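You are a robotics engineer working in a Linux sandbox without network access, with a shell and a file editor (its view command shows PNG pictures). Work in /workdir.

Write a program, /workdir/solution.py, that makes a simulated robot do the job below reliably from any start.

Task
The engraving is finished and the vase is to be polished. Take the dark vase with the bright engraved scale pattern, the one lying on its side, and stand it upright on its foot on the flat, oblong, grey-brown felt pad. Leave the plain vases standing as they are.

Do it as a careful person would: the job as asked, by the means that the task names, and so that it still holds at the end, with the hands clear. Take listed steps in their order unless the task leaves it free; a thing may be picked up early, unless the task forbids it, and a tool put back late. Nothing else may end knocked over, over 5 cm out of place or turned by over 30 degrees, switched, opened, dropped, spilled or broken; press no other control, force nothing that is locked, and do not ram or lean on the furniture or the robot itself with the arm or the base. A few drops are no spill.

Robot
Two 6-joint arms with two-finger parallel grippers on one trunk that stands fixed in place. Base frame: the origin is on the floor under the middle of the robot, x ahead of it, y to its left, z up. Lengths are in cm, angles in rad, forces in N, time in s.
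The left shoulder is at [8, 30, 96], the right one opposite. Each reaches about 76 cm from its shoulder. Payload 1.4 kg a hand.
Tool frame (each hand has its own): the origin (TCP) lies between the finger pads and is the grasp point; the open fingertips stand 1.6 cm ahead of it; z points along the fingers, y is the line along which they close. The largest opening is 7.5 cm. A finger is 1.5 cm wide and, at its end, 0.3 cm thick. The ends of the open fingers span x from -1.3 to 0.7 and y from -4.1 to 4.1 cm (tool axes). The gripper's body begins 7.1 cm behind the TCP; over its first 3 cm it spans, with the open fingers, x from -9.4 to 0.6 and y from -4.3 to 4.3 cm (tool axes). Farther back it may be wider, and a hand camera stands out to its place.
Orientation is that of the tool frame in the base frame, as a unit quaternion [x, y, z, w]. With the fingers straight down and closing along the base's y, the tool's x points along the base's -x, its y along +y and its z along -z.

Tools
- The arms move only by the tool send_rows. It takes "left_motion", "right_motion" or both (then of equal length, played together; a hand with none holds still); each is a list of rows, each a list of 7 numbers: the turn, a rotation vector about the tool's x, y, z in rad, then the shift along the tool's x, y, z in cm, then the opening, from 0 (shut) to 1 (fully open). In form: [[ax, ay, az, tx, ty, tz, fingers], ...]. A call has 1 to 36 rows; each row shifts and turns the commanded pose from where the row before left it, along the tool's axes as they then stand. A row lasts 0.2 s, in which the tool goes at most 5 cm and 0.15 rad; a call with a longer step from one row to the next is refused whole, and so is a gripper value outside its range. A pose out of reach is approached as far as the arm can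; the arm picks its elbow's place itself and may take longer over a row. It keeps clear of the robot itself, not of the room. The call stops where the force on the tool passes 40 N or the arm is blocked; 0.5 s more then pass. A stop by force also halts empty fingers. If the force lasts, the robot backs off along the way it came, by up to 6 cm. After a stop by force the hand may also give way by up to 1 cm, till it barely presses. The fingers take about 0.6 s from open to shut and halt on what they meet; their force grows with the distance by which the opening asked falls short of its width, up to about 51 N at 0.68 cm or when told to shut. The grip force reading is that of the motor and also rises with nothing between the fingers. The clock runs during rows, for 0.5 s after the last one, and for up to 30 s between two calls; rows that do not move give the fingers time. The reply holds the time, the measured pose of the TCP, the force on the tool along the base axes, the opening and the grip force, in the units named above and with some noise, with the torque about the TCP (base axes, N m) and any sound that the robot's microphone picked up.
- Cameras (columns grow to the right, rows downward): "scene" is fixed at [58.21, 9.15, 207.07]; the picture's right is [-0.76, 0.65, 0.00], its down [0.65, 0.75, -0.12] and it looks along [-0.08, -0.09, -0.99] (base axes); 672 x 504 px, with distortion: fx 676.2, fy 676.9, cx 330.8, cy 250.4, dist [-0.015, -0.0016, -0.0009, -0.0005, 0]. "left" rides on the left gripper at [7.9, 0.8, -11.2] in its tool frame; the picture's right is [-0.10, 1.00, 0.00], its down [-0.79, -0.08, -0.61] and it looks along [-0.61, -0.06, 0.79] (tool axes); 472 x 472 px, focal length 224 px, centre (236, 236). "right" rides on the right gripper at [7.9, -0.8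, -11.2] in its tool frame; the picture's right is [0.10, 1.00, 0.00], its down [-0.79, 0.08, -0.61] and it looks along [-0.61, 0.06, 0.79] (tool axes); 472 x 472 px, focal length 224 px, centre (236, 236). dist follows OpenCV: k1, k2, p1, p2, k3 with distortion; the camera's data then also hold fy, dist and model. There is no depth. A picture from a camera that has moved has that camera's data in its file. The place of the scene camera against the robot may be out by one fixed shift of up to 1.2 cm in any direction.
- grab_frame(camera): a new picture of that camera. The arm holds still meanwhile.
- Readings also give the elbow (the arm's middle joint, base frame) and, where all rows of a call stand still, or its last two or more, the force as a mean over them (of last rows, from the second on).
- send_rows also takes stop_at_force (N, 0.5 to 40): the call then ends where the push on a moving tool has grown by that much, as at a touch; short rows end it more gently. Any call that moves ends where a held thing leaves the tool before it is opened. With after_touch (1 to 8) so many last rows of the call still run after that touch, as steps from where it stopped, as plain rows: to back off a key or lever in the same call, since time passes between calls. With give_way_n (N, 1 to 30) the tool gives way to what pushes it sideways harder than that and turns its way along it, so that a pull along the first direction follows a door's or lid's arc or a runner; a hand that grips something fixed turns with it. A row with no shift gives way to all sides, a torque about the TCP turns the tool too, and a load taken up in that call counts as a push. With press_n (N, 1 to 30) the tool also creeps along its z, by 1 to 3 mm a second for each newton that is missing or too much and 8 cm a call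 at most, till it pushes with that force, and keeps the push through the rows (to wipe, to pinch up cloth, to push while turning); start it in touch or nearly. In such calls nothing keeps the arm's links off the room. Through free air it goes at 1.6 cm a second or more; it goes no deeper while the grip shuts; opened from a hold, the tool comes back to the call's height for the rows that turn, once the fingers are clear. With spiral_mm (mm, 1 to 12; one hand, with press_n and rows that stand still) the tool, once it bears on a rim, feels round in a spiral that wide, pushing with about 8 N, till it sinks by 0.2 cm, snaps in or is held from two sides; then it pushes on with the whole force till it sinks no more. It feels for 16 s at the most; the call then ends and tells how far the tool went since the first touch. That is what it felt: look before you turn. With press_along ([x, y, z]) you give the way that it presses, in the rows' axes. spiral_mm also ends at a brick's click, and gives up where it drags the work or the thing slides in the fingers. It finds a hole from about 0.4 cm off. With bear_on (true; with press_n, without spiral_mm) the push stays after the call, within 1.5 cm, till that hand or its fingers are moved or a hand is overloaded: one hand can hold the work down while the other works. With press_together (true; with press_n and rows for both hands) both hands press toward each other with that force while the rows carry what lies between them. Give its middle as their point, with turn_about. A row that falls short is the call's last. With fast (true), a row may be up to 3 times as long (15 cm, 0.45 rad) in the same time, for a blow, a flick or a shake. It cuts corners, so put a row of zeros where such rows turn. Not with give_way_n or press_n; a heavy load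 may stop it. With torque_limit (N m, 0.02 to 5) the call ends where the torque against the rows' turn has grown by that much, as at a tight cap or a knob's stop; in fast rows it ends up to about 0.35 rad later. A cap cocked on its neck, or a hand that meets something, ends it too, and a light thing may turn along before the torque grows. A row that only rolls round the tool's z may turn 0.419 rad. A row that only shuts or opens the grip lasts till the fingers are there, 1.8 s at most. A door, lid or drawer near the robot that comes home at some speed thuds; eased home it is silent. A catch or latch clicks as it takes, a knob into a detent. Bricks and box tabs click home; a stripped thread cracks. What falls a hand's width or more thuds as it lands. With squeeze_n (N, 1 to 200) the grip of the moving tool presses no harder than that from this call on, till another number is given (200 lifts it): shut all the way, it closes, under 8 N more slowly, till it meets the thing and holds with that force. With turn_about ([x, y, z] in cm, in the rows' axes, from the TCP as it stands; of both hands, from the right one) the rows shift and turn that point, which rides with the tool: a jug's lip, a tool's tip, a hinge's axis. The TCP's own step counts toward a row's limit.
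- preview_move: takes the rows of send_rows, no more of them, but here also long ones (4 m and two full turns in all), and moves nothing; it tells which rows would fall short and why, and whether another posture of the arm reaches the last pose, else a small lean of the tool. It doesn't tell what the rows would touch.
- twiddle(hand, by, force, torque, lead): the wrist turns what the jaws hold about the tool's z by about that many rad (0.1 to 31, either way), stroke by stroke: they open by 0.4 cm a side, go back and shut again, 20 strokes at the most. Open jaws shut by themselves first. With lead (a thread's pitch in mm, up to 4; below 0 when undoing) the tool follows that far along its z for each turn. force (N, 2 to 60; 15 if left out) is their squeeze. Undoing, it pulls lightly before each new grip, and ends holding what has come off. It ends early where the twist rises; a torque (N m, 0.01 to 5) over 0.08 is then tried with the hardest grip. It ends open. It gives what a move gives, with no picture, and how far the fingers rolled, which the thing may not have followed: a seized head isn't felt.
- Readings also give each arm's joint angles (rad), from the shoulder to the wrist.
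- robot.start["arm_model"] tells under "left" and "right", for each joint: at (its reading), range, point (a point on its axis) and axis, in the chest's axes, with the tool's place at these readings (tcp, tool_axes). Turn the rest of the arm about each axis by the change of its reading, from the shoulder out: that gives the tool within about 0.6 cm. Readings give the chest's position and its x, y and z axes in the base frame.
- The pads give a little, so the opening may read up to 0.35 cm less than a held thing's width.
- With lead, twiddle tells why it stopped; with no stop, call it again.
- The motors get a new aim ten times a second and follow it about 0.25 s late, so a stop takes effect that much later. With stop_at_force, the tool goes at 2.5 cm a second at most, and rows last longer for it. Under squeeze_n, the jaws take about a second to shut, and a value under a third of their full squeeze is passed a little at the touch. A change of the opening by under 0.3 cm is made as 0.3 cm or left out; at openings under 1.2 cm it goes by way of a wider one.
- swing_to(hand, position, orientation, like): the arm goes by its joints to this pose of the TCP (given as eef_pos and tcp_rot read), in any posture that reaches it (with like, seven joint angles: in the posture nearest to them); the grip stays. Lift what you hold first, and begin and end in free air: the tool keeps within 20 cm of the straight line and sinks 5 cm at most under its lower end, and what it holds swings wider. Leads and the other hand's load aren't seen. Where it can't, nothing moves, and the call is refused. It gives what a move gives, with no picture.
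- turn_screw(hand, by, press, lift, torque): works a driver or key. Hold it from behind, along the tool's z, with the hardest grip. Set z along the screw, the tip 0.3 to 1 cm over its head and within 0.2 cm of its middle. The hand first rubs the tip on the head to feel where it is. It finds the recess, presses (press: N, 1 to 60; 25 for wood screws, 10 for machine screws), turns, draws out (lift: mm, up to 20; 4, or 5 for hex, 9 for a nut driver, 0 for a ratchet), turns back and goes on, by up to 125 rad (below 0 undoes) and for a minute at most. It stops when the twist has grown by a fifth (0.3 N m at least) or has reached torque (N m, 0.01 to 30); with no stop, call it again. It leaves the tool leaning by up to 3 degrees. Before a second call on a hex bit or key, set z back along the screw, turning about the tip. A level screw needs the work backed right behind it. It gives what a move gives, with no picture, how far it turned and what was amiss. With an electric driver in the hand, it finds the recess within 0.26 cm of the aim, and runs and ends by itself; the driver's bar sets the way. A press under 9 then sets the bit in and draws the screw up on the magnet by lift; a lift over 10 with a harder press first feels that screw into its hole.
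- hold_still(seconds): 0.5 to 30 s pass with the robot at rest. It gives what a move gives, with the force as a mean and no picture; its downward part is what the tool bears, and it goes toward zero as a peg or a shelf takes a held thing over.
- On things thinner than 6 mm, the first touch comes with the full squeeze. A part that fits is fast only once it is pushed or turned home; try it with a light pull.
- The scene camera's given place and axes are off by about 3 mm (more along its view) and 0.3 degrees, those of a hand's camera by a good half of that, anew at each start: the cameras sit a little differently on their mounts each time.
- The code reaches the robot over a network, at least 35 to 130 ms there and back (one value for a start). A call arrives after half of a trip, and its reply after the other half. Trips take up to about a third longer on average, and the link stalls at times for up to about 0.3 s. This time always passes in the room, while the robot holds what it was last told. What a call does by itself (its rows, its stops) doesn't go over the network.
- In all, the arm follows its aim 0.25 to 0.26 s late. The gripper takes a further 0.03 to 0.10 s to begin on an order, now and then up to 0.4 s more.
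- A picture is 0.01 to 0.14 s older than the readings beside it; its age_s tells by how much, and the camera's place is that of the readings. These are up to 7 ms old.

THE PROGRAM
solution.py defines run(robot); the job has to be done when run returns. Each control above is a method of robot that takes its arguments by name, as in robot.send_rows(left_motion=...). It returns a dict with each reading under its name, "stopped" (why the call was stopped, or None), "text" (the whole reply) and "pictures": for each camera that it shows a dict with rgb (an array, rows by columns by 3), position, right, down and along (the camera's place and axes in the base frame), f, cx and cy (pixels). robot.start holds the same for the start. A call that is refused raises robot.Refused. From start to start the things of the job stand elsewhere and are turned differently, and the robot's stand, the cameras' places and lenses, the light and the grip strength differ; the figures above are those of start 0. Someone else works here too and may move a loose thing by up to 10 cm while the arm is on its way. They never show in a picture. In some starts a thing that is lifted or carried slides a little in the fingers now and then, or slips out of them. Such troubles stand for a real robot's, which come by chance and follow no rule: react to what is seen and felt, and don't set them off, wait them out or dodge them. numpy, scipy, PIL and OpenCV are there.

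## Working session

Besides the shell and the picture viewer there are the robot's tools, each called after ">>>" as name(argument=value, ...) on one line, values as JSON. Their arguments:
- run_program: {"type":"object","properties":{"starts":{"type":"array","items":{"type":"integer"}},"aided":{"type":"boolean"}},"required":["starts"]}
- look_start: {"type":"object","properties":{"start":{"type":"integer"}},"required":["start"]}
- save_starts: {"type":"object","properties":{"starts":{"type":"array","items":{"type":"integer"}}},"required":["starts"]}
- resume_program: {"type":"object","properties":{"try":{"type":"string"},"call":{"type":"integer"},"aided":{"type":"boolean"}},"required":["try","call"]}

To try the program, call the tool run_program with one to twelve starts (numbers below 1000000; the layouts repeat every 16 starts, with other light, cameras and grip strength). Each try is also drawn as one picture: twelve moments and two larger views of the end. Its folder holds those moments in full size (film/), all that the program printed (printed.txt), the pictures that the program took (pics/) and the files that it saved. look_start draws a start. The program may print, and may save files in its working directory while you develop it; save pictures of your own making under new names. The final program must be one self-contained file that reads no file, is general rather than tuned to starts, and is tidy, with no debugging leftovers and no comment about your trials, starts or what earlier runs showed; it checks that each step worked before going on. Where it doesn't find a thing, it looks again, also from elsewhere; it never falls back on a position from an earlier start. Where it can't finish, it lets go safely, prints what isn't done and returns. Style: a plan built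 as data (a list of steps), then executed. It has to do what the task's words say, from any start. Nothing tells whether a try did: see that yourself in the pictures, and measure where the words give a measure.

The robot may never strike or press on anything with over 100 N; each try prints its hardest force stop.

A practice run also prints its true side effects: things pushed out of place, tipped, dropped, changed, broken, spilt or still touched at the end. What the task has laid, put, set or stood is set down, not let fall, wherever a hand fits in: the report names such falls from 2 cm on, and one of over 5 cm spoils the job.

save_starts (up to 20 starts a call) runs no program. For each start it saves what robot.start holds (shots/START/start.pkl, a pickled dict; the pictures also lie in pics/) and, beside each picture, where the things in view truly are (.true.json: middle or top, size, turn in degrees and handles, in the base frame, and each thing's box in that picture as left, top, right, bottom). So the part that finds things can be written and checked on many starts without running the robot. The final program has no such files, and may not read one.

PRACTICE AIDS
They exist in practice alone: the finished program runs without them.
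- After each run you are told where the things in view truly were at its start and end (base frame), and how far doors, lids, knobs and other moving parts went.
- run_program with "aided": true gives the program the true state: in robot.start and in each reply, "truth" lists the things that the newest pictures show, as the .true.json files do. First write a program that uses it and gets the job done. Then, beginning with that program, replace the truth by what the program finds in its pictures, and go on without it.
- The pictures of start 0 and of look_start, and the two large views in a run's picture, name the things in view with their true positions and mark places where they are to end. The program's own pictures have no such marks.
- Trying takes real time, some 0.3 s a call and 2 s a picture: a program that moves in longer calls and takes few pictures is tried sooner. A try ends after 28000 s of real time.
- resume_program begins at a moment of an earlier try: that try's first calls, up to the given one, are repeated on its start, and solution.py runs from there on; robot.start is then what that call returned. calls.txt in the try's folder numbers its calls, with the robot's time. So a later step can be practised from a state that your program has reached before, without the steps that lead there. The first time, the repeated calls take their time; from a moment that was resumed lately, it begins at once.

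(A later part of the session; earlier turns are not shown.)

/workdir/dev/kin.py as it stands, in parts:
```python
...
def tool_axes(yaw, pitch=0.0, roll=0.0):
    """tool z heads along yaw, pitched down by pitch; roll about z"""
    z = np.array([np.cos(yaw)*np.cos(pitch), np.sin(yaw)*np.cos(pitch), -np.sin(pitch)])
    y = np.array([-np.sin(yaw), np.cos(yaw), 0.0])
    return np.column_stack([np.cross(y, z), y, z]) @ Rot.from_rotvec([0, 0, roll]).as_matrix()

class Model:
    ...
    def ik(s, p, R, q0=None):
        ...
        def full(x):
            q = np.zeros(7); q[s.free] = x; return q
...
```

View /workdir/pics/a.png

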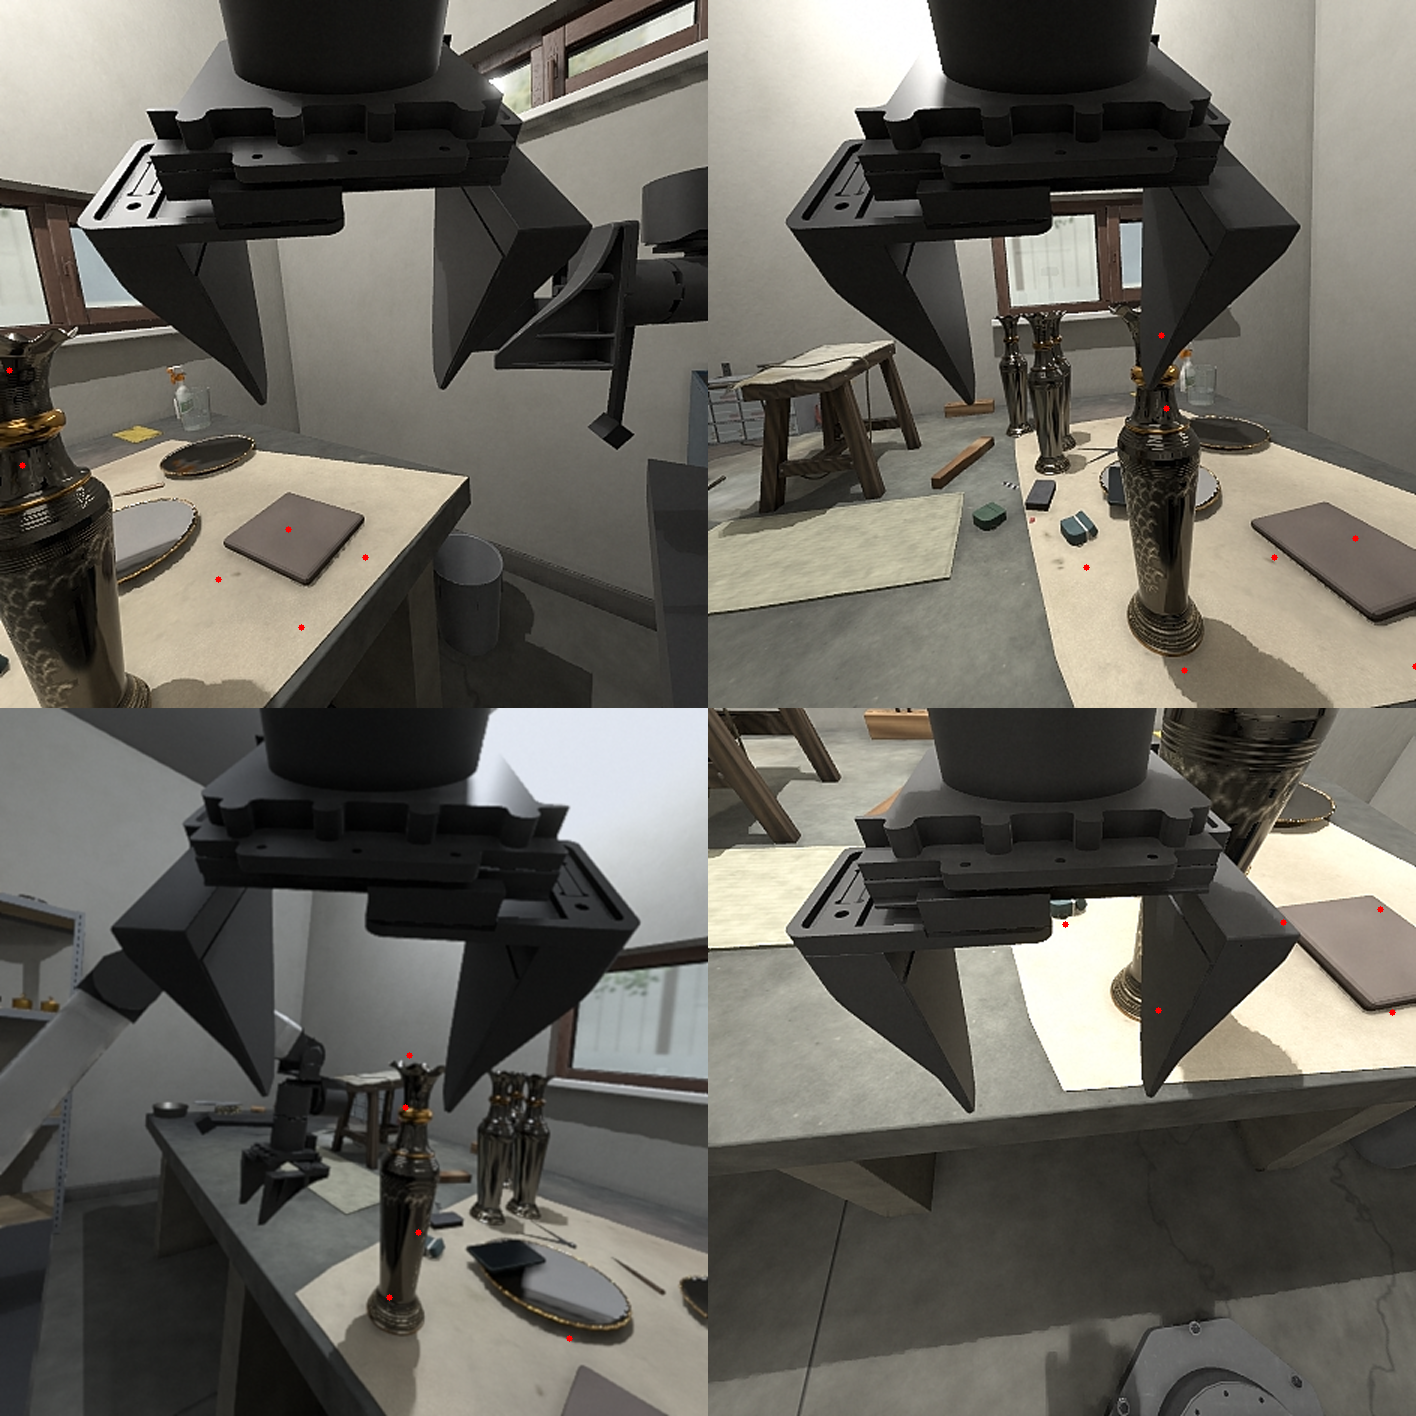

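```bash
cd /workdir; cat dev/kin.py > solution.py; cat >> solution.py <<'EOF'

import pickle
LOG=[]
def run(robot):
    s = robot.start
    M = {h: Model(s, h) for h in ('left','right')}
    last={}
    def swing(h, p, R):
        q, e = M[h].ik(np.array(p,float), R)
        if e>0.2: print('skip',h,p); return False
        try:
            last[h]=robot.swing_to(hand=h, position=[float(x) for x in p], orientation=[float(x) for x in Rot.from_matrix(R).as_quat()], like=[float(x) for x in q])
        except robot.Refused as e:
            print('refused',h,p,e); return False
        last[h]=robot.send_rows(**{h+'_motion':[[0,0,0,0,0,0,1]]})
        return True
    def grab(h):
        r=robot.grab_frame(camera=h)
        LOG.append((h,last.get(h),r))
    T={t['name']:t for t in s['truth']}
    v = np.array(T['engraved vase']['centre'][:2]); pad=np.array(T['felt pad']['centre'][:2])
    for h, by in (('right',-30),('left',30)):
        b = np.array([6,by]); d = v-b; D=np.linalg.norm(d); yaw = np.arctan2(d[1], d[0]); u = d/D
        dp=pad-b; yp=np.arctan2(dp[1],dp[0])
        swing(h, [*(b+u*30), 108], tool_axes(yaw,0.3))
        ym=(yaw+yp)/2; um=np.array([np.cos(ym),np.sin(ym)])
        for r,z,pi in ((30,112,.7),(36,104,.7),(36,118,.9),(40,98,.6)):
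            if swing(h,[*(b+um*r),z],tool_axes(ym,pi)): grab(h)
        for dd,z,pi,ro in ((24,108,.7,0),(22,104,.4,0),(20,102,0,0),(14,102,0,0),(10,102,0,0),(18,100,0,1.5),(18,94,0,1.5),(18,100,0,-1.5),(16,110,.5,0),(16,95,.5,0),(22,118,.8,0)):
            if swing(h,[*(v-u*dd),z],tool_axes(yaw,pi,ro)): grab(h)
        swing(h, [*(b+u*30), 108], tool_axes(yaw,0.3))
        swing(h, [36,by,108], tool_axes(0,0.3))
    swing('right',[42,-6,104],tool_axes(0))
    swing('left',[38,8,108],tool_axes(-1.45,0.5)); grab('left'); grab('scene')
    pickle.dump((s,LOG), open('log.pkl','wb'))
EOF
```

```text
(no output)
```

>>> run_program(starts=[0,6,13], aided=true)

```text
start 0: the program ran to its end; ended at 75 s after 102 calls; force stops 0; side effects: none; picture: runs/004_start0/film.png
truly, at the start (base frame, cm): engraved vase middle [59.8, 16.4, 92.3], turned -58.0 degrees; felt pad middle [65.1, -14.8, 73.1]; earphone case ring middle [75.1, 24.9, 72.9], turned to -0.0 degrees (shut 0.0, open 75.0); earphone case middle [78.3, 25.3, 73.2], turned -162.0 degrees; earphone case lid middle [79.2, 22.8, 73.7], turned to 28.0 degrees (shut 0.0, open 100.0)
truly, at the end (base frame, cm): engraved vase middle [59.8, 16.4, 92.3], turned -58.0 degrees; felt pad middle [65.1, -14.8, 73.1]
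truly, parts that move: earphone case ring turns from 0 (shut) to 75 (open) degrees: -0 at the start, -0 to -0 on the way, -0 at the end; earphone case lid turns from 0 (shut) to 100 (open) degrees: 28 at the start, 28 to 28 on the way, 28 at the end
skip right [np.float64(43.14014969465877), np.float64(2.031653268255887), 118]
skip left [np.float64(42.34894336147893), np.float64(20.811419522005323), 94]

start 6: the program ran to its end; ended at 85 s after 105 calls; force stops 0; side effects: none; picture: runs/004_start6/film.png
truly, at the start (base frame, cm): engraved vase middle [61.4, 5.6, 92.3], turned -105.0 degrees; felt pad middle [65.1, -14.8, 73.1]; earphone case middle [78.3, 25.3, 73.2], turned -162.0 degrees; earphone case lid middle [79.2, 22.8, 73.7], turned to 28.0 degrees (shut 0.0, open 100.0)
truly, at the end (base frame, cm): engraved vase middle [61.4, 5.6, 92.3], turned -105.0 degrees; felt pad middle [65.1, -14.8, 73.1]
truly, parts that move: earphone case lid turns from 0 (shut) to 100 (open) degrees: 28 at the start, 28 to 28 on the way, 28 at the end; earphone case ring turns from 0 (shut) to 75 (open) degrees: -0 at the start, -0 to -0 on the way, -0 at the end
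skip left [np.float64(44.92696118752689), np.float64(12.855273411991764), 94]

start 13: the program ran to its end; ended at 77 s after 102 calls; force stops 0; side effects: none; picture: runs/004_start13/film.png
truly, at the start (base frame, cm): engraved vase middle [58.7, 18.1, 92.3], turned 93.0 degrees; felt pad middle [65.1, -14.8, 73.1]; earphone case middle [78.3, 25.3, 73.2], turned -162.0 degrees; earphone case lid middle [79.2, 22.8, 73.7], turned to 28.0 degrees (shut 0.0, open 100.0)
truly, at the end (base frame, cm): engraved vase middle [58.7, 18.1, 92.3], turned 93.0 degrees; felt pad middle [65.1, -14.8, 73.1]
truly, parts that move: earphone case lid turns from 0 (shut) to 100 (open) degrees: 28 at the start, 28 to 28 on the way, 28 at the end; earphone case ring turns from 0 (shut) to 75 (open) degrees: -0 at the start, -0 to -0 on the way, -0 at the end
skip right [np.float64(42.45064926344312), np.float64(3.2689986635979906), 118]
skip left [np.float64(41.142061962781284), np.float64(22.06469568582358), 94]
```

```bash
cd /workdir; cat > dev/sheet.py <<'EOF'
import sys
from PIL import Image, ImageDraw
out=sys.argv[1]; S=int(sys.argv[2]); fs=sys.argv[3:]
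cols=1416//S; rows=(len(fs)+cols-1)//cols
W=Image.new('RGB',(S*cols,S*rows))
for j,f in enumerate(fs):
    im=Image.open(f).convert('RGB')
    if im.width==472: im=im.rotate(180)
    im.thumbnail((S,S),Image.LANCZOS)
    ImageDraw.Draw(im).text((5,5),f.split('/')[-1],fill=(255,255,0))
    W.paste(im,((j%cols)*S,(j//cols)*S))
W.save(out)
EOF
python3 dev/sheet.py pics/a.png 283 $(ls runs/004_start6/pics/*.png | tail -n +4 | sed -n '1,2p;5,9p;12p;16,18p;20,24p;26p;29,31p')
```

```text
(no output)
```

View /workdir/pics/a.png

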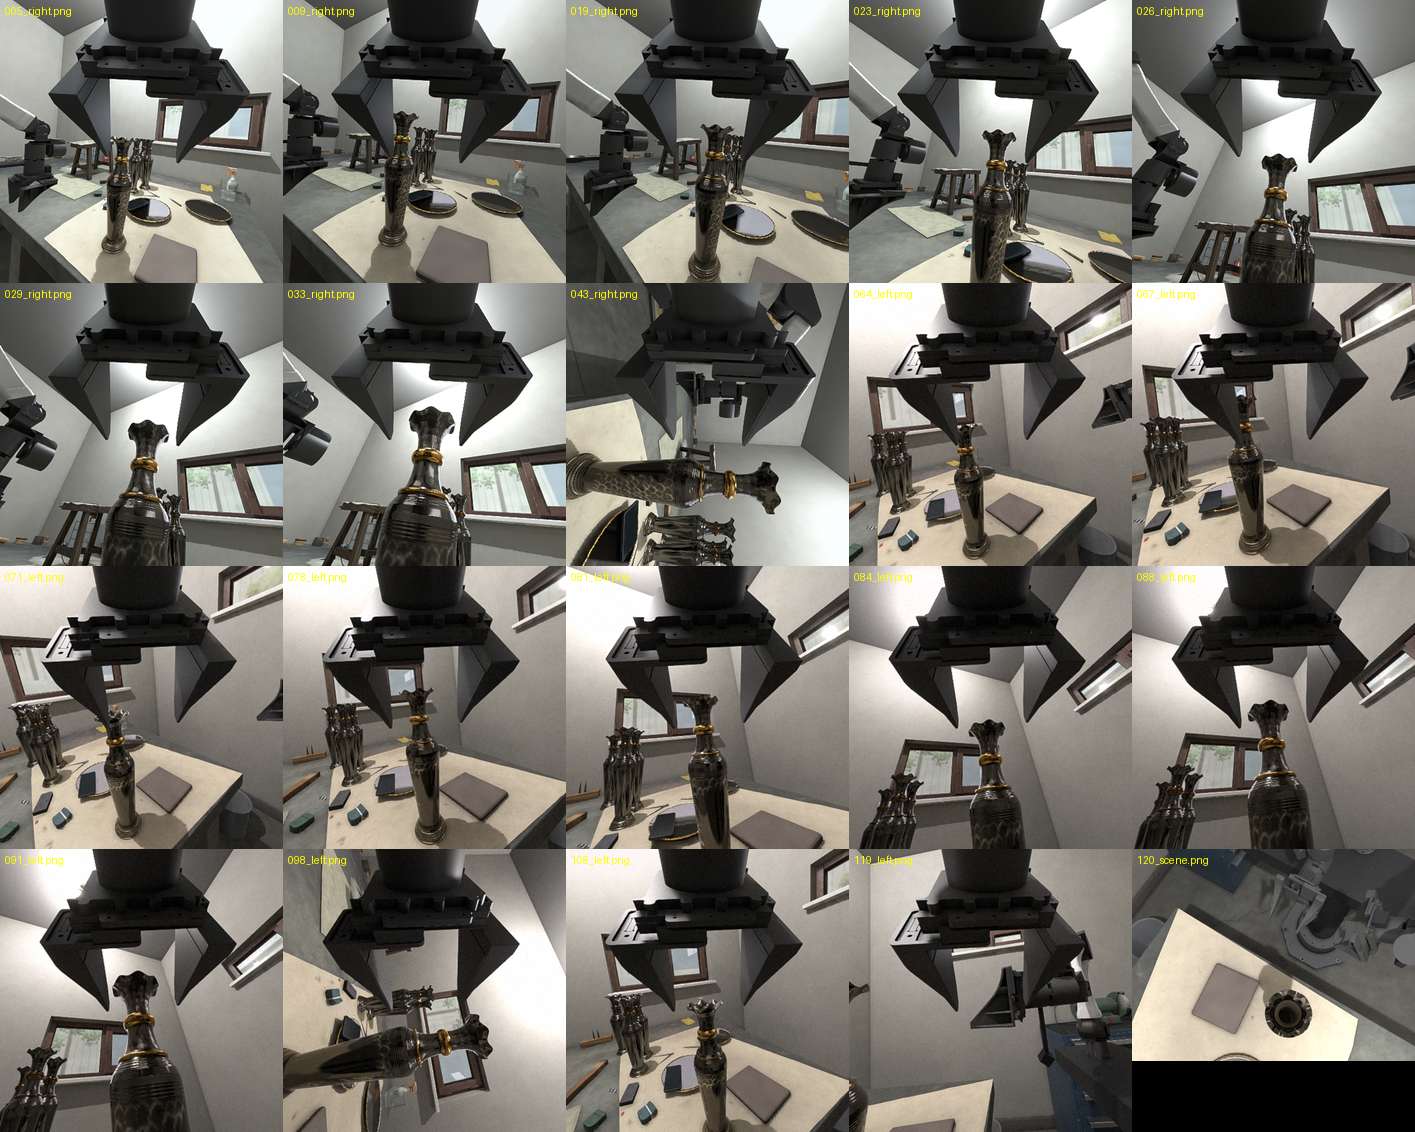

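```bash
cd /workdir; cat > dev/common.py <<'EOF'
import pickle,sys,json,cv2; sys.path.insert(0,'/workdir/dev')
from kin import *
np.set_printoptions(precision=2,suppress=True,linewidth=170)
def load(f):
    c=json.load(open(f+'.json')); c['rgb']=np.ascontiguousarray(cv2.imread(f+'.png')[:,:,::-1])
    for k in('position','right','down','along'): c[k]=np.array(c[k])
    return c
def proj(c,P):
    d=P-c['position']; z=d@c['along']
    return np.stack([c['cx']+c['f']*(d@c['right'])/z, c['cy']+c['f']*(d@c['down'])/z],-1)
def save(n,im): cv2.imwrite('/workdir/pics/'+n,np.ascontiguousarray(im[:,:,::-1]))
EOF
cat > dev/fing.py <<'EOF'
from common import *
outs=[]
for st in (0,6,13):
    s,L=pickle.load(open(f'/workdir/runs/004_start{st}/log.pkl','rb'))
    h,last,r=L[-2]; c=r['pictures']['left']
    if st==0: print(r.keys())
    p=np.array(last['right_eef_pos']); R=Rot.from_quat(last['right_tcp_rot']).as_matrix()
    S=20
    z,x=np.meshgrid(np.arange(8,-15,-1/S),np.arange(-15,10,1/S))
    P=p+x[...,None]*R[:,0]+z[...,None]*R[:,2]+4.0*R[:,1]
    uv=proj(c,P).astype(np.float32)
    im=cv2.remap(c['rgb'],uv[...,0]-.5,uv[...,1]-.5,cv2.INTER_CUBIC)
    im=(255*(im/255.)**.5).astype(np.uint8)
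    im[::S,::4]=(255,255,0); im[::4,::S]=(255,255,0)
    outs.append(im)
save('a.png',np.hstack(outs))
EOF
python3 dev/fing.py
```

```text
dict_keys(['stopped', 'text', 'taken', 'truth', 'pictures'])
```

View /workdir/pics/a.png

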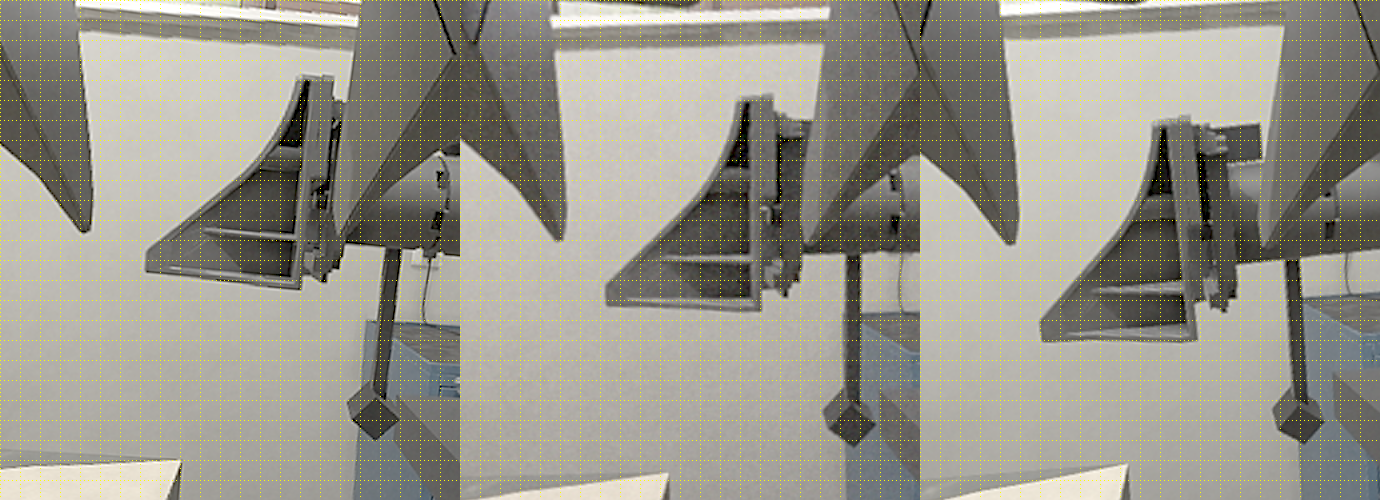

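```bash
cd /workdir; cat > dev/gold.py <<'EOF'
from common import *
outs=[]
for st in (0,6,13):
    s,L=pickle.load(open(f'/workdir/runs/004_start{st}/log.pkl','rb'))
    row=[]
    for k in (0,7,14,21):
        h,last,r=L[k]; c=r['pictures'][h]
        im=cv2.GaussianBlur(c['rgb'].astype(np.float32),(0,0),0.8)
        g=(im[...,0]+im[...,1]-2*im[...,2])/(im[...,0]+im[...,1]+2*im[...,2]+40)
        print(st,h,np.percentile(g,[5,50,95,99.8]))
        row.append(cv2.applyColorMap(np.clip(g*400,0,255).astype(np.uint8),cv2.COLORMAP_TURBO)[::-1,::-1,::-1][150:,60:-60])
    outs.append(np.hstack(row))
save('a.png',np.vstack(outs))
EOF
python3 dev/gold.py
```

```text
0 right [-0.02  0.    0.07  0.24]
0 right [-0.02  0.    0.07  0.37]
0 left [0.01 0.04 0.11 0.27]
0 left [0.01 0.04 0.11 0.36]
6 right [-0.01  0.02  0.09  0.25]
6 right [-0.01  0.01  0.09  0.37]
6 right [-0.01  0.02  0.1   0.3 ]
6 left [0.01 0.03 0.1  0.38]
13 right [-0.    0.03  0.1   0.24]
13 right [0.01 0.03 0.1  0.37]
13 left [0.01 0.04 0.11 0.32]
13 left [0.   0.03 0.1  0.39]
```

View /workdir/pics/a.png

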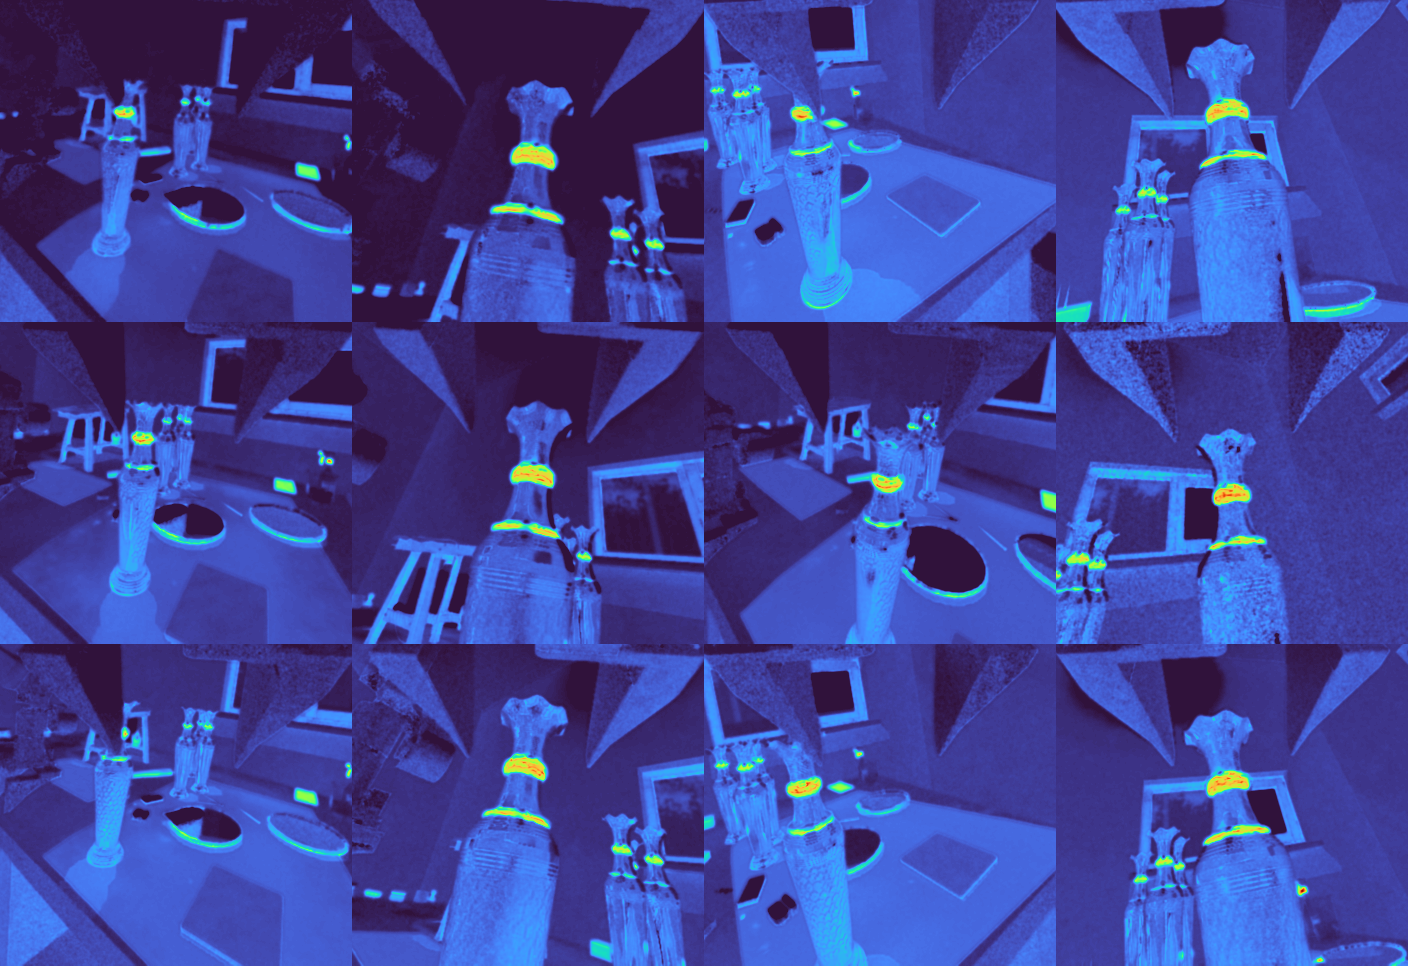

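```bash
cd /workdir; cat > dev/vis.py <<'EOF'
import cv2
import numpy as np
from scipy.spatial.transform import Rotation as Rot

UP = np.array([0.0, 0.0, 1.0])

# The vase as a body of revolution: (height over the foot's sole, radius).
PROFILE = np.array([
    (0.0, 4.6), (0.5, 4.7), (1.5, 4.3), (2.5, 3.7), (3.5, 3.0), (4.2, 2.85), (8.0, 3.25), (12.0, 3.75), (16.0, 4.25), (20.0, 4.65),
    (22.5, 4.8), (23.8, 4.7), (25.0, 4.2), (25.8, 3.5), (26.1, 3.7), (26.4, 3.5), (26.7, 2.95), (27.6, 2.45), (29.0, 2.15),
    (30.7, 2.0), (31.0, 2.5), (31.5, 2.75), (32.3, 2.75), (32.8, 2.5), (33.1, 2.05), (35.0, 2.1), (36.5, 2.4), (37.7, 3.0),
    (38.8, 4.0), (39.6, 4.7)])
RING = (25.8, 26.4)
BEAD = (30.7, 33.1)


def unit(v):
    return v / np.linalg.norm(v, axis=-1, keepdims=True)


def radius(h):
    return np.interp(h, PROFILE[:, 0], PROFILE[:, 1], left=0.0, right=0.0)


def slope(h):
    return (np.interp(h + 0.12, *PROFILE.T) - np.interp(h - 0.12, *PROFILE.T)) / 0.24


class View:
    def __init__(self, pic, hidden=None):
        self.pos = np.array(pic["position"], float)
        self.axes = Rot.from_matrix(np.column_stack([pic["right"], pic["down"], pic["along"]])).as_matrix()
        self.focal = np.array([pic["f"], pic.get("fy", pic["f"])], float)
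        self.centre = np.array([pic["cx"], pic["cy"]], float) - 0.5
        self.dist = np.array(pic.get("dist", np.zeros(5)), float)
        self.rgb = np.asarray(pic["rgb"], np.float32)
        soft = cv2.GaussianBlur(self.rgb, (0, 0), 0.7)
        r, g, b = np.moveaxis(soft, 2, 0)
        gold = (r + g - 2 * b) / (r + g + 2 * b + 40)
        self.gold = gold - np.median(gold)
        self.shade = np.sqrt(soft.mean(2) / 255)
        self.seen = np.ones(gold.shape, np.float32) if hidden is None else (~hidden).astype(np.float32)

    def project(self, points):
        c = (points - self.pos) @ self.axes
        depth = np.maximum(c[..., 2], 1e-3)
        x, y = c[..., 0] / depth, c[..., 1] / depth
        k1, k2, p1, p2, k3 = self.dist
        s = np.minimum(x * x + y * y, 2.0)
        k = 1 + s * (k1 + s * (k2 + s * k3))
        bent = np.stack([x * k + 2 * p1 * x * y + p2 * (s + 2 * x * x), y * k + p1 * (s + 2 * y * y) + 2 * p2 * x * y], -1)
        return bent * self.focal + self.centre

    def ray(self, uv):
        xy = cv2.undistortPoints(((np.asarray(uv, float) - self.centre) / self.focal).reshape(-1, 1, 2), np.eye(3), self.dist)
        return unit(np.c_[xy[:, 0], np.ones(len(xy))] @ self.axes.T)

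    @staticmethod
    def sample(image, uv):
        uv = np.atleast_3d(uv).astype(np.float32) if uv.ndim == 3 else uv[None].astype(np.float32)
        return cv2.remap(image, uv[..., 0], uv[..., 1], cv2.INTER_LINEAR, borderMode=cv2.BORDER_CONSTANT)


def outline(foot, axis, eye):
    """Points of the vase's visible edges: place, tangent, outward direction, whether a border of gold, height."""
    rel = eye - foot
    eye_h = rel @ axis
    eye_r = np.linalg.norm(rel - eye_h * axis)
    front = (rel - eye_h * axis) / eye_r
    frame = np.array([front, np.cross(axis, front), axis])
    local_eye = np.array([eye_r, 0, eye_h])

    def surface(h, phi):
        r, k, c, s = radius(h), slope(h), np.cos(phi), np.sin(phi)
        return np.stack([r * c, r * s, h + 0 * c], -1), np.stack([k * c, k * s, 1 + 0 * c], -1), np.stack([-s, c, 0 * c], -1)

    def clear(p, margin):
        q = p[..., None, :] + unit(local_eye - p)[..., None, :] * np.linspace(0.3, 14, 28)[:, None]
        return (np.hypot(q[..., 0], q[..., 1]) > radius(q[..., 2]) - margin).all(-1)

    parts = []
    h = np.r_[0.3:3.4:0.6, 4.5:20:0.8, 20:25.5:0.5, 27:30.5:0.4, 33.5:37.6:0.4, 31.2:32.7:0.24, 26.1]
    cos = (radius(h) + slope(h) * (eye_h - h)) / eye_r
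    h, cos = h[np.abs(cos) < 0.97], cos[np.abs(cos) < 0.97]
    for side in (-1, 1):
        p, up, _ = surface(h, side * np.arccos(cos))
        gold = ((h > BEAD[0]) & (h < BEAD[1])) | ((h > RING[0]) & (h < RING[1]))
        keep = clear(p, 0.04)
        parts.append([a[keep] for a in (p, up, p * [1, 1, 0], gold)])
    phi = np.linspace(-1.1, 1.1, 13)
    for low, high in (RING, BEAD):
        hs, phis = np.meshgrid(np.linspace(low, high, 25), phi)
        p, up, around = surface(hs, phis)
        shown = ((np.cross(around, up) * (local_eye - p)).sum(-1) > 0) & clear(p, 0.02)
        rows = np.flatnonzero(shown.any(1))
        for sign, at in ((-1, shown.argmax(1)), (1, 24 - shown[:, ::-1].argmax(1))):
            parts.append([p[rows, at[rows]], around[rows, at[rows]], np.tile(sign * UP, (len(rows), 1)), np.ones(len(rows), bool)])
    if eye_h > 0:
        p, _, around = surface(0 * phi, phi)
        parts.append([p, around, p * [1, 1, 0] - UP, np.zeros(len(p), bool)])
    p, tangent, out, gold = (np.concatenate(a) for a in zip(*parts))
    return foot + p @ frame, tangent @ frame, out @ frame, gold, p[:, 2]


def edge_search(view, points, tangent, out, gold, reach):
    """Looks across each expected edge. Gives the picture's normals, and how far off and how strong the edge was found."""
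    uv = view.project(points)
    along = unit(view.project(points + 0.01 * tangent) - uv)
    normal = along[:, ::-1] * [1, -1]
    normal *= np.sign(((view.project(points + 0.01 * out) - uv) * normal).sum(1))[:, None]
    step = max(0.5, reach / 12)
    offs = np.arange(-int(reach / step) - 1, int(reach / step) + 2) * step
    line = uv[:, None] + offs[:, None] * normal[:, None]
    gap = max(1.0, step) * normal[:, None]

    def rise(image):
        return sum(view.sample(image, line + gap + k * along[:, None]) - view.sample(image, line - gap + k * along[:, None])
                   for k in (-1.5, 0, 1.5)) / 3

    lighter, duller = rise(view.shade), -rise(view.gold)
    strength = np.where(gold[:, None], duller / 0.12, np.maximum(lighter, -0.4 * lighter) / 0.10)
    seen = view.sample(view.seen, uv[:, None] + np.array([-3.0, 0, 3.0])[:, None] * normal[:, None]).min(1) > 0.99
    strength *= (view.sample(view.seen, line + 2 * gap) > 0.99) & (view.sample(view.seen, line - 2 * gap) > 0.99)
    peak = np.zeros_like(strength, bool)
    peak[:, 1:-1] = (strength[:, 1:-1] >= strength[:, :-2]) & (strength[:, 1:-1] > strength[:, 2:])
    rank = np.where(peak, np.tanh(strength) * np.exp(-(offs / reach) ** 2), 0)
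    best = np.clip(rank.argmax(1), 1, len(offs) - 2)
    left, mid, right = (strength[np.arange(len(uv)), best + k] for k in (-1, 0, 1))
    shift = offs[best] + step * np.clip(0.5 * (right - left) / np.maximum(2 * mid - left - right, 1e-6), -0.5, 0.5)
    return uv, normal, shift, np.where(seen & (rank.max(1) > 0.15), np.tanh(mid), 0), seen


def fit_vase(view, foot, axis, reaches=(12, 8, 6, 4, 3, 2.5, 2, 2), lean=0.1):
    expected = axis
    for reach in reaches:
        points, tangent, out, gold, hs = outline(foot, axis, view.pos)
        uv, normal, shift, weight, seen = edge_search(view, points, tangent, out, gold, reach)
        pivot = foot + 29 * axis
        across = unit(np.cross(axis, pivot - view.pos))
        turns = np.array([across, np.cross(axis, across)])
        moves = [np.broadcast_to(e, points.shape) for e in np.eye(3)] + [np.cross(t, points - pivot) for t in turns]
        jac = np.stack([((view.project(points + 1e-3 * m) - uv) * normal).sum(1) / 1e-3 for m in moves], 1)
        prior = np.diag([0.05, 0.05, 0.05, 4 / lean ** 2, 4 / lean ** 2])
        pull = np.r_[0, 0, 0, turns @ np.cross(axis, expected)]
        step = np.zeros(5)
        for scale in np.array([1, 0.6, 0.4, 0.3, 0.3]) * reach:
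            w = weight / (1 + ((shift - jac @ step) / scale) ** 2) ** 2
            info = jac.T @ (w[:, None] * jac) + prior
            step = np.linalg.solve(info, jac.T @ (w * shift) + prior @ pull)
        axis = Rot.from_rotvec(step[3:] @ turns).apply(axis)
        foot = pivot + step[:3] - 29 * axis
    res = shift - jac @ step
    hit = (weight > 0.4) & (np.abs(res) < 1.2)
    return dict(foot=foot, axis=axis, dark=hit[seen & ~gold].mean() if (seen & ~gold).any() else 0, gold=hit[seen & gold].mean() if (seen & gold).any() else 0,
                n=seen.sum(), ng=(seen & gold).sum(), dbg=(uv, normal, shift, weight, seen, gold, hs, res, points, out), sd=np.sqrt(np.diag(np.linalg.inv(info))))


def find_vase(view, near, axis=UP, within=20):
    count, labels, stats, centres = cv2.connectedComponentsWithStats(((view.gold > 0.2) & (view.seen > 0)).astype(np.uint8))
    fits = []
    for k in np.argsort(-stats[:, cv2.CC_STAT_AREA]):
        if k == 0 or stats[k, cv2.CC_STAT_AREA] < 30:
            continue
        rays = view.ray(np.argwhere(labels == k)[:, ::-1])
        sight = unit(rays.mean(0))
        side = rays @ unit(np.cross(axis, sight))
        bead = view.pos + sight * 5.3 / max(np.ptp(side), 1e-3)
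        foot = bead - np.mean(BEAD) * axis
        if np.linalg.norm(foot - near) < within:
            fits.append(fit_vase(view, foot, axis))
    return max(fits, key=lambda f: f["dark"] + f["gold"], default=None)


def gripper_mask(pic, tcp, rot, width):
    view = View(pic)
    mask = np.zeros(view.gold.shape, np.uint8)
    half = width / 2
    solids = [[(x, s * (half + y), z) for x, y, z in ((0.8, -0.15, 1.8), (-0.7, -0.15, 1.8), (0.8, 0.45, 1.8), (0.8, 1.2, -1.0), (0.8, -0.15, -6.5), (-8.5, -0.15, -6.5), (0.8, 2.4, -6.5))] for s in (-1, 1)]
    solids.append([(x, y, z) for x in (0.8, -9.4) for y in (-6.2, 6.2) for z in (-5.9, -13)])
    for solid in solids:
        uv = view.project(tcp + np.array(solid) @ rot.T)
        cv2.fillConvexPoly(mask, cv2.convexHull(uv.clip(-2000, 2000).round().astype(np.int32)), 1)
    return mask > 0
EOF
cat > dev/fit1.py <<'EOF'
from common import *
from vis import *
import time
def draw(view,f,S=1):
    im=(255*(view.rgb/255)**.7).astype(np.uint8); im[view.seen==0]=im[view.seen==0]//2+np.array([0,0,90],np.uint8)
    im=cv2.resize(im,None,fx=S,fy=S,interpolation=cv2.INTER_CUBIC)
    if f:
        uv,normal,shift,weight,seen,gold,hs,res=f['dbg'][:8]
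        for p,w,s,r in zip(uv,weight,seen,res):
            if s: cv2.circle(im,tuple(((p+.5)*S).astype(int)),1,(0,255,0) if w>.4 and abs(r)<1.2 else (255,0,0),-1)
    return im[::-1,::-1]
def data():
    for st in (0,6,13):
        s,L=pickle.load(open(f'/workdir/runs/004_start{st}/log.pkl','rb'))
        v=np.array([t for t in s['truth'] if t['name']=='engraved vase'][0]['centre'])-[0,0,20.2]
        for k,(h,last,r) in enumerate(L[:-2]):
            c=r['pictures'][h]
            view=View(c,gripper_mask(c,np.array(last[h+'_eef_pos']),Rot.from_quat(last[h+'_tcp_rot']).as_matrix(),7.5))
            yield st,k,h,s,last,view,v
if __name__=='__main__':
    outs=[]
    for st,k,h,s,last,view,v in data():
        t=time.time(); f=find_vase(view,v); t=time.time()-t
        if f and st==0: print(st,k,h,f['foot']+29*f['axis']-v-[0,0,29],np.degrees(f['axis'][:2]),'%.2f %.2f'%(f['dark'],f['gold']),f['n'],f['sd']*[1,1,1,57,57],'%.2f'%t)
        elif not f: print(st,k,h,None)
        if st==0 and k in (1,8,9,17,22,23): outs.append(draw(view,f))
    save('a.png',np.vstack([np.hstack(outs[:3]),np.hstack(outs[3:])]))
EOF
python3 dev/fit1.py
```

```text
0 0 right None
0 1 right None
0 2 right [ 1.64 -0.15 -1.08] [-1.71 -3.71] 0.73 0.53 143 [0.33 0.35 0.26 0.64 0.35] 0.03
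0 3 right None
0 4 right [ 1.21 -0.26 -0.02] [-0.51 -2.94] 0.61 0.50 191 [0.27 0.24 0.09 0.68 0.17] 0.05
0 5 right [ 1.55  0.18 -0.42] [ 1.96 -1.1 ] 0.59 0.59 163 [0.18 0.17 0.06 0.99 0.2 ] 0.05
0 6 right [ 0.61 -0.26 -0.3 ] [-0.35 -3.57] 0.64 0.57 135 [0.12 0.11 0.05 0.85 0.21] 0.05
0 7 right [ 0.47 -0.31 -0.14] [-0.1  -3.17] 0.66 0.62 133 [0.09 0.09 0.04 0.68 0.19] 0.05
0 8 right [ 0.95  0.19 -0.02] [ 1.35 -1.17] 0.62 0.56 132 [0.09 0.08 0.05 0.65 0.2 ] 0.05
0 9 right [2.4  0.34 0.09] [-2.56 -1.05] 0.59 0.60 184 [0.19 0.09 0.04 0.7  0.12] 0.05
0 10 right [ 1.65 -0.07  0.11] [-2.4  -2.79] 0.54 0.72 195 [0.17 0.08 0.04 0.52 0.17] 0.05
0 11 right [ 0.67 -0.29 -0.1 ] [-1.01 -5.56] 0.63 0.59 193 [0.09 0.13 0.03 0.34 0.14] 0.05
0 12 right [ 0.78 -0.67  0.13] [ 1.19 -1.28] 0.74 0.56 148 [0.16 0.14 0.07 1.1  0.19] 0.05
0 13 right [1.85 0.25 0.23] [ 0.14 -0.21] 0.58 0.62 171 [0.16 0.13 0.05 0.67 0.14] 0.03
0 14 left [-2.9   1.09 -2.16] [ 0.97 -2.91] 0.32 0.25 160 [0.5  0.11 0.22 1.86 0.39] 0.03
0 15 left [10.45 -1.15 -3.21] [3.34 2.11] 0.47 0.20 153 [0.69 0.09 0.16 1.38 0.31] 0.03
0 16 left [ 1.84 -0.72  2.96] [-2.32  2.03] 0.91 0.73 176 [0.26 0.04 0.14 0.38 0.12] 0.06
0 17 left [  0.92 -12.52 -13.64] [-0.76 -0.72] 0.08 0.19 163 [1.77 0.84 0.42 2.29 0.81] 0.03
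0 18 left [ 1.86 -0.01  3.83] [-0.57  0.45] 0.92 0.66 193 [0.29 0.09 0.07 0.59 0.11] 0.05
0 19 left [0.3  0.19 4.34] [-1.29  0.91] 0.75 0.69 175 [0.23 0.06 0.04 0.66 0.12] 0.07
0 20 left [-0.82  0.29  4.71] [-4.91  2.65] 0.88 0.65 149 [0.15 0.05 0.06 0.73 0.16] 0.05
0 21 left [-0.93  0.08  4.25] [-4.56  2.72] 0.78 0.56 145 [0.11 0.04 0.06 0.62 0.14] 0.08
0 22 left [-1.04 -0.04  3.81] [-4.72  2.84] 0.77 0.71 141 [0.08 0.03 0.04 0.46 0.12] 0.05
0 23 left [-1.45  0.01  4.08] [-1.24  2.21] 0.81 0.66 193 [0.12 0.07 0.03 0.33 0.08] 0.05
0 24 left [-1.26  0.72  4.11] [-1.81  1.68] 0.75 0.69 184 [0.14 0.02 0.04 0.37 0.08] 0.06
0 25 left [ 0.36 -0.12  3.8 ] [-4.4   2.13] 0.79 0.72 160 [0.18 0.05 0.05 0.7  0.15] 0.05
0 26 left [-7.1   1.79 -2.78] [-3.71  1.25] 0.13 0.19 147 [0.24 0.09 0.07 0.99 0.21] 0.05
0 27 left [ 2.12 -0.24  3.43] [-2.3   0.67] 0.93 0.71 189 [0.28 0.08 0.14 0.43 0.11] 0.05
6 3 right None
6 18 left None
13 0 right None
13 2 right None
13 3 right None
```

View /workdir/pics/a.png

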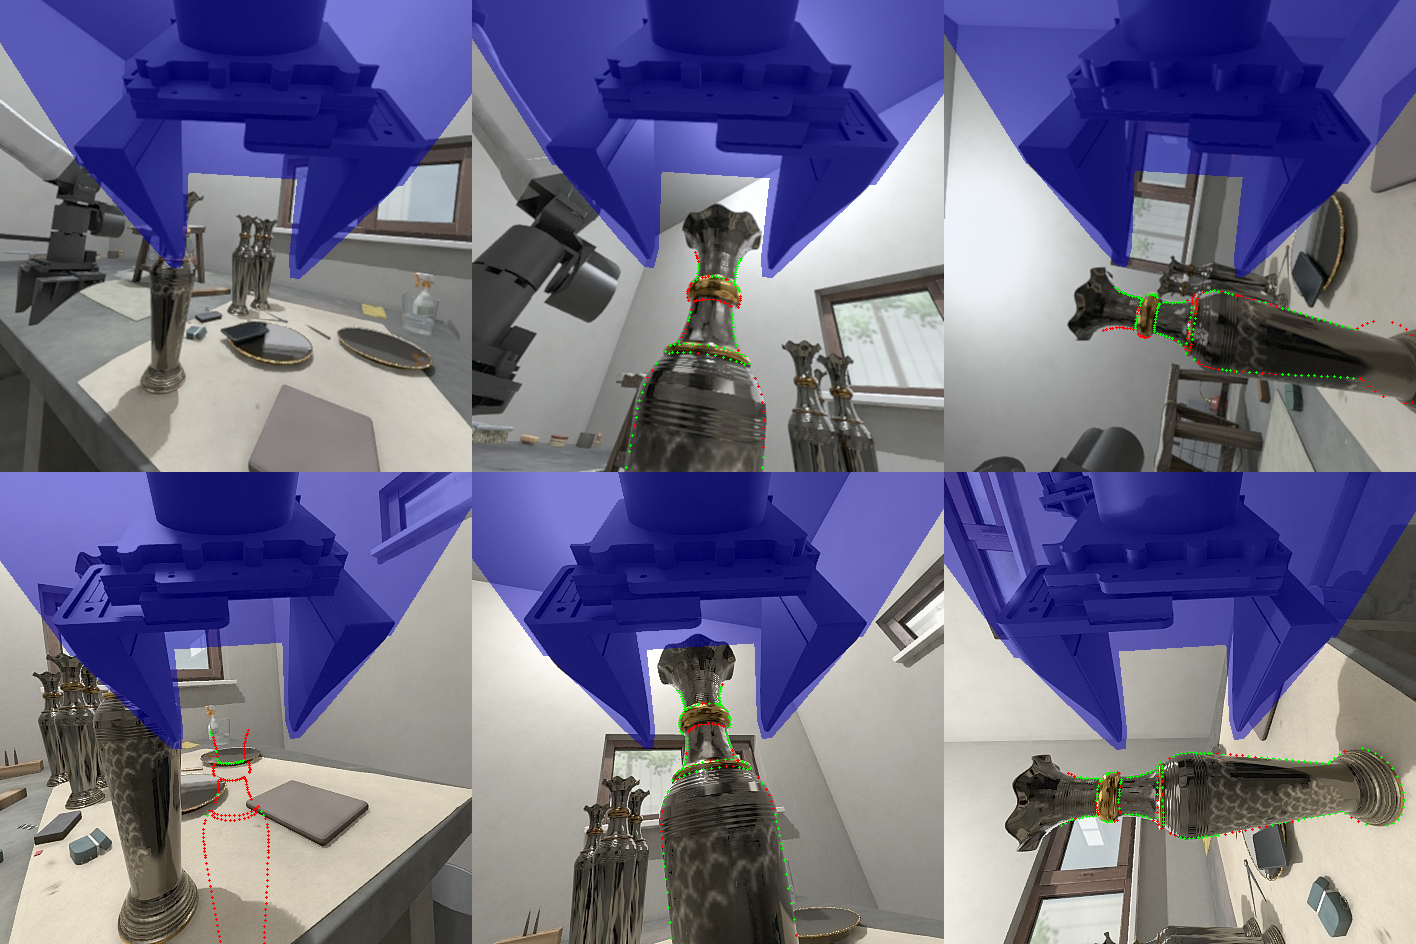

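```bash
cd /workdir; cat > dev/fit2.py <<'EOF'
from fit1 import *
import vis
D=[]
for st,k,h,s,last,view,v in data():
    f=find_vase(view,v)
    if f and f['dark']+f['gold']>1.05: D.append([view,f,v])
print(len(D))
# parameters: r at body knots, ring (h, r), bead (lo, hi, r)
HB=np.array([0,0.5,1.5,2.5,3.5,4.2,5,8,12,16,20,21.5,22.5,23.3,24,24.6,25.2])
def build(x):
    n=len(HB); rb=x[:n]; hr,rr,tr,lo,hi,rbead=x[n:n+6]; rn=x[n+6:n+11]; ru=x[n+11:]
    P=list(zip(HB*(hr-tr)/25.8,rb))
    P+=[(hr+tr*np.sin(a),rr-tr+tr*np.cos(a)) for a in np.radians([-90,-45,0,45,90])]
    P+=list(zip(hr+tr+(lo-hr-tr)*np.array([.07,.25,.5,.75,1]),rn))
    P+=[((lo+hi)/2+(hi-lo)/2*np.sin(a),rn[-1]+(rbead-rn[-1])*np.cos(a)**.7) for a in np.radians([-65,-40,-15,15,40,65])]
    P+=list(zip(hi+np.array([0,1.2,2.4,3.4,4.4,5.4]),ru))+[(hi+6.5,4.7)]
    vis.PROFILE=np.array(P); vis.RING=(hr-tr,hr+tr); vis.BEAD=(lo,hi)
x=np.r_[radius(HB),26.1,3.7,.3,30.7,33.1,2.75,2.95,2.45,2.2,2.08,2.0,radius(33.1+np.array([0,1.2,2.4,3.4,4.4,5.4]))]
x0=x.copy()
def resid(view,foot,axis,m):
    q,g,up=m
    pts,tan,out,gold,hs=outline(foot,axis,view.pos)
    uv=view.project(pts); al=unit(view.project(pts+.01*tan)-uv); n=al[:,::-1]*[1,-1]
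    n*=np.sign(((view.project(pts+.01*out)-uv)*n).sum(1))[:,None]
    d=np.linalg.norm(q[:,None]-uv[None],axis=2)+50*(g[:,None]!=gold[None])+50*((up@n.T)<.6)
    j=d.argmin(1)
    return ((q-uv[j])*n[j]).sum(1)
for it in range(10):
    build(x); H=np.diag(np.full(len(x),3.)); b=3*(x0-x); tot=[]
    for d in D:
        view,f,v=d
        f=d[1]=fit_vase(view,f['foot'],f['axis'],reaches=(6,4,3,3) if it<5 else (3,3))
        uv,normal,shift,weight,seen,gold,hs,res=f['dbg'][:8]; k=weight>.4
        m=((uv+normal*shift[:,None])[k],gold[k],normal[k])
        build(x); r0=resid(view,f['foot'],f['axis'],m); tot.append(f['dark']+f['gold'])
        J=[]
        for i in range(len(x)):
            y=x.copy(); y[i]+=.04; build(y); a=resid(view,f['foot'],f['axis'],m); y[i]-=.08; build(y); J.append((a-resid(view,f['foot'],f['axis'],m))/.08)
        build(x); Jp=[(resid(view,f['foot']+.02*e,f['axis'],m)-r0)/.02 for e in np.eye(3)]+[(resid(view,f['foot']-.02*e,unit(f['axis']+.001*e),m)-r0)/.02 for e in np.eye(3)[:2]]
        J=np.clip(np.array(J).T,-20,20); Jp=np.clip(np.array(Jp).T,-20,20); w=1/(1+(r0/1.0)**2)**2
        A=Jp.T@(w[:,None]*Jp)+1e-2*np.eye(5); B=J.T@(w[:,None]*Jp)
        H+=J.T@(w[:,None]*J)-B@np.linalg.solve(A,B.T); b+=-(J.T@(w*r0)-B@np.linalg.solve(A,Jp.T@(w*r0)))
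    H[12,12]+=1e6
    dx=np.linalg.solve(H,b); x=x+np.clip(dx,-.5,.5); print(it,np.mean(tot),np.abs(dx).max(),x[17:23])
build(x); print([tuple(np.round(p,2).tolist()) for p in vis.PROFILE],vis.RING,vis.BEAD)
pickle.dump((vis.PROFILE,vis.RING,vis.BEAD),open('/workdir/dev/prof.pkl','wb'))
outs=[]
for view,f,v in D:
    uv=view.project(f['foot']+np.array([[0],[40]])*f['axis'])
    if (uv>8).all() and (uv<464).all() and np.linalg.norm(uv[0]-uv[1])>280:
        d=f['foot']-view.pos; s=unit(np.cross(d,f['axis'])); S=22
        a,z=np.meshgrid(np.arange(-6,6,1/S),np.arange(43,-3,-1/S))
        im=view.sample(view.rgb,view.project(f['foot']+a[...,None]*s+z[...,None]*f['axis'])); im=(255*(im/255)**.6).astype(np.uint8)
        for hh in np.arange(0,40,.1):
            for sg in(-1,1): im[int((43-hh)*S),int((6+sg*radius(hh))*S)]=(255,0,0)
        for zz in range(0,43,2): cv2.putText(im,'_'+str(zz),(0,int((43-zz)*S)),0,.4,(255,255,0))
        outs.append(im)
save('a.png',np.hstack(outs[:5]))
EOF
time python3 dev/fit2.py
```

```text
69
0 1.3302261486390252 0.10850465477931848 [25.99  3.7   0.29 30.68 33.04  2.68]
1 1.465524714933757 0.15815759990907022 [25.97  3.71  0.28 30.74 33.07  2.64]
2 1.54003374150847 0.05365899594061994 [25.92  3.71  0.28 30.74 33.05  2.62]
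3 1.5806347914386527 0.07320208520284097 [25.89  3.73  0.27 30.73 33.03  2.61]
4 1.5989424861176875 0.13213248220533183 [25.82  3.75  0.27 30.69 32.98  2.61]
5 1.6147471073919377 0.05489446487756585 [25.83  3.78  0.27 30.71 33.    2.61]
6 1.6204973586756795 0.037548427509323114 [25.84  3.81  0.27 30.73 33.01  2.61]
7 1.614597405172557 0.026785343378903047 [25.81  3.82  0.26 30.71 32.99  2.61]
8 1.6251058685826374 0.07324456787181886 [25.82  3.83  0.26 30.72 32.99  2.61]
9 1.6278782351680643 0.027053229309934118 [25.83  3.84  0.26 30.73 33.    2.6 ]
[(0.0, 4.64), (0.5, 4.55), (1.49, 4.08), (2.48, 3.53), (3.47, 2.94), (4.16, 2.86), (4.95, 2.97), (7.93, 3.27), (11.89, 3.65), (15.86, 4.07), (19.82, 4.5), (21.31, 4.69), (22.3, 4.8), (23.09, 4.79), (23.78, 4.66), (24.38, 4.37), (24.97, 3.95), (25.57, 3.58), (25.64, 3.76), (25.83, 3.84), (26.01, 3.76), (26.09, 3.58), (26.41, 3.18), (27.25, 2.55), (28.41, 2.29), (29.57, 2.12), (30.73, 2.14), (30.83, 2.39), (31.13, 2.52), (31.57, 2.59), (32.16, 2.59), (32.59, 2.52), (32.89, 2.39), (33.0, 1.92), (34.2, 2.04), (35.4, 2.09), (36.4, 2.28), (37.4, 2.59), (38.4, 3.26), (39.5, 4.7)] (np.float64(25.56725543851627), np.float64(26.0902956758136)) (np.float64(30.727807834716884), np.float64(32.99803098094629))
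real	1m58.417s
user	1m57.827s
sys	0m0.647s
```

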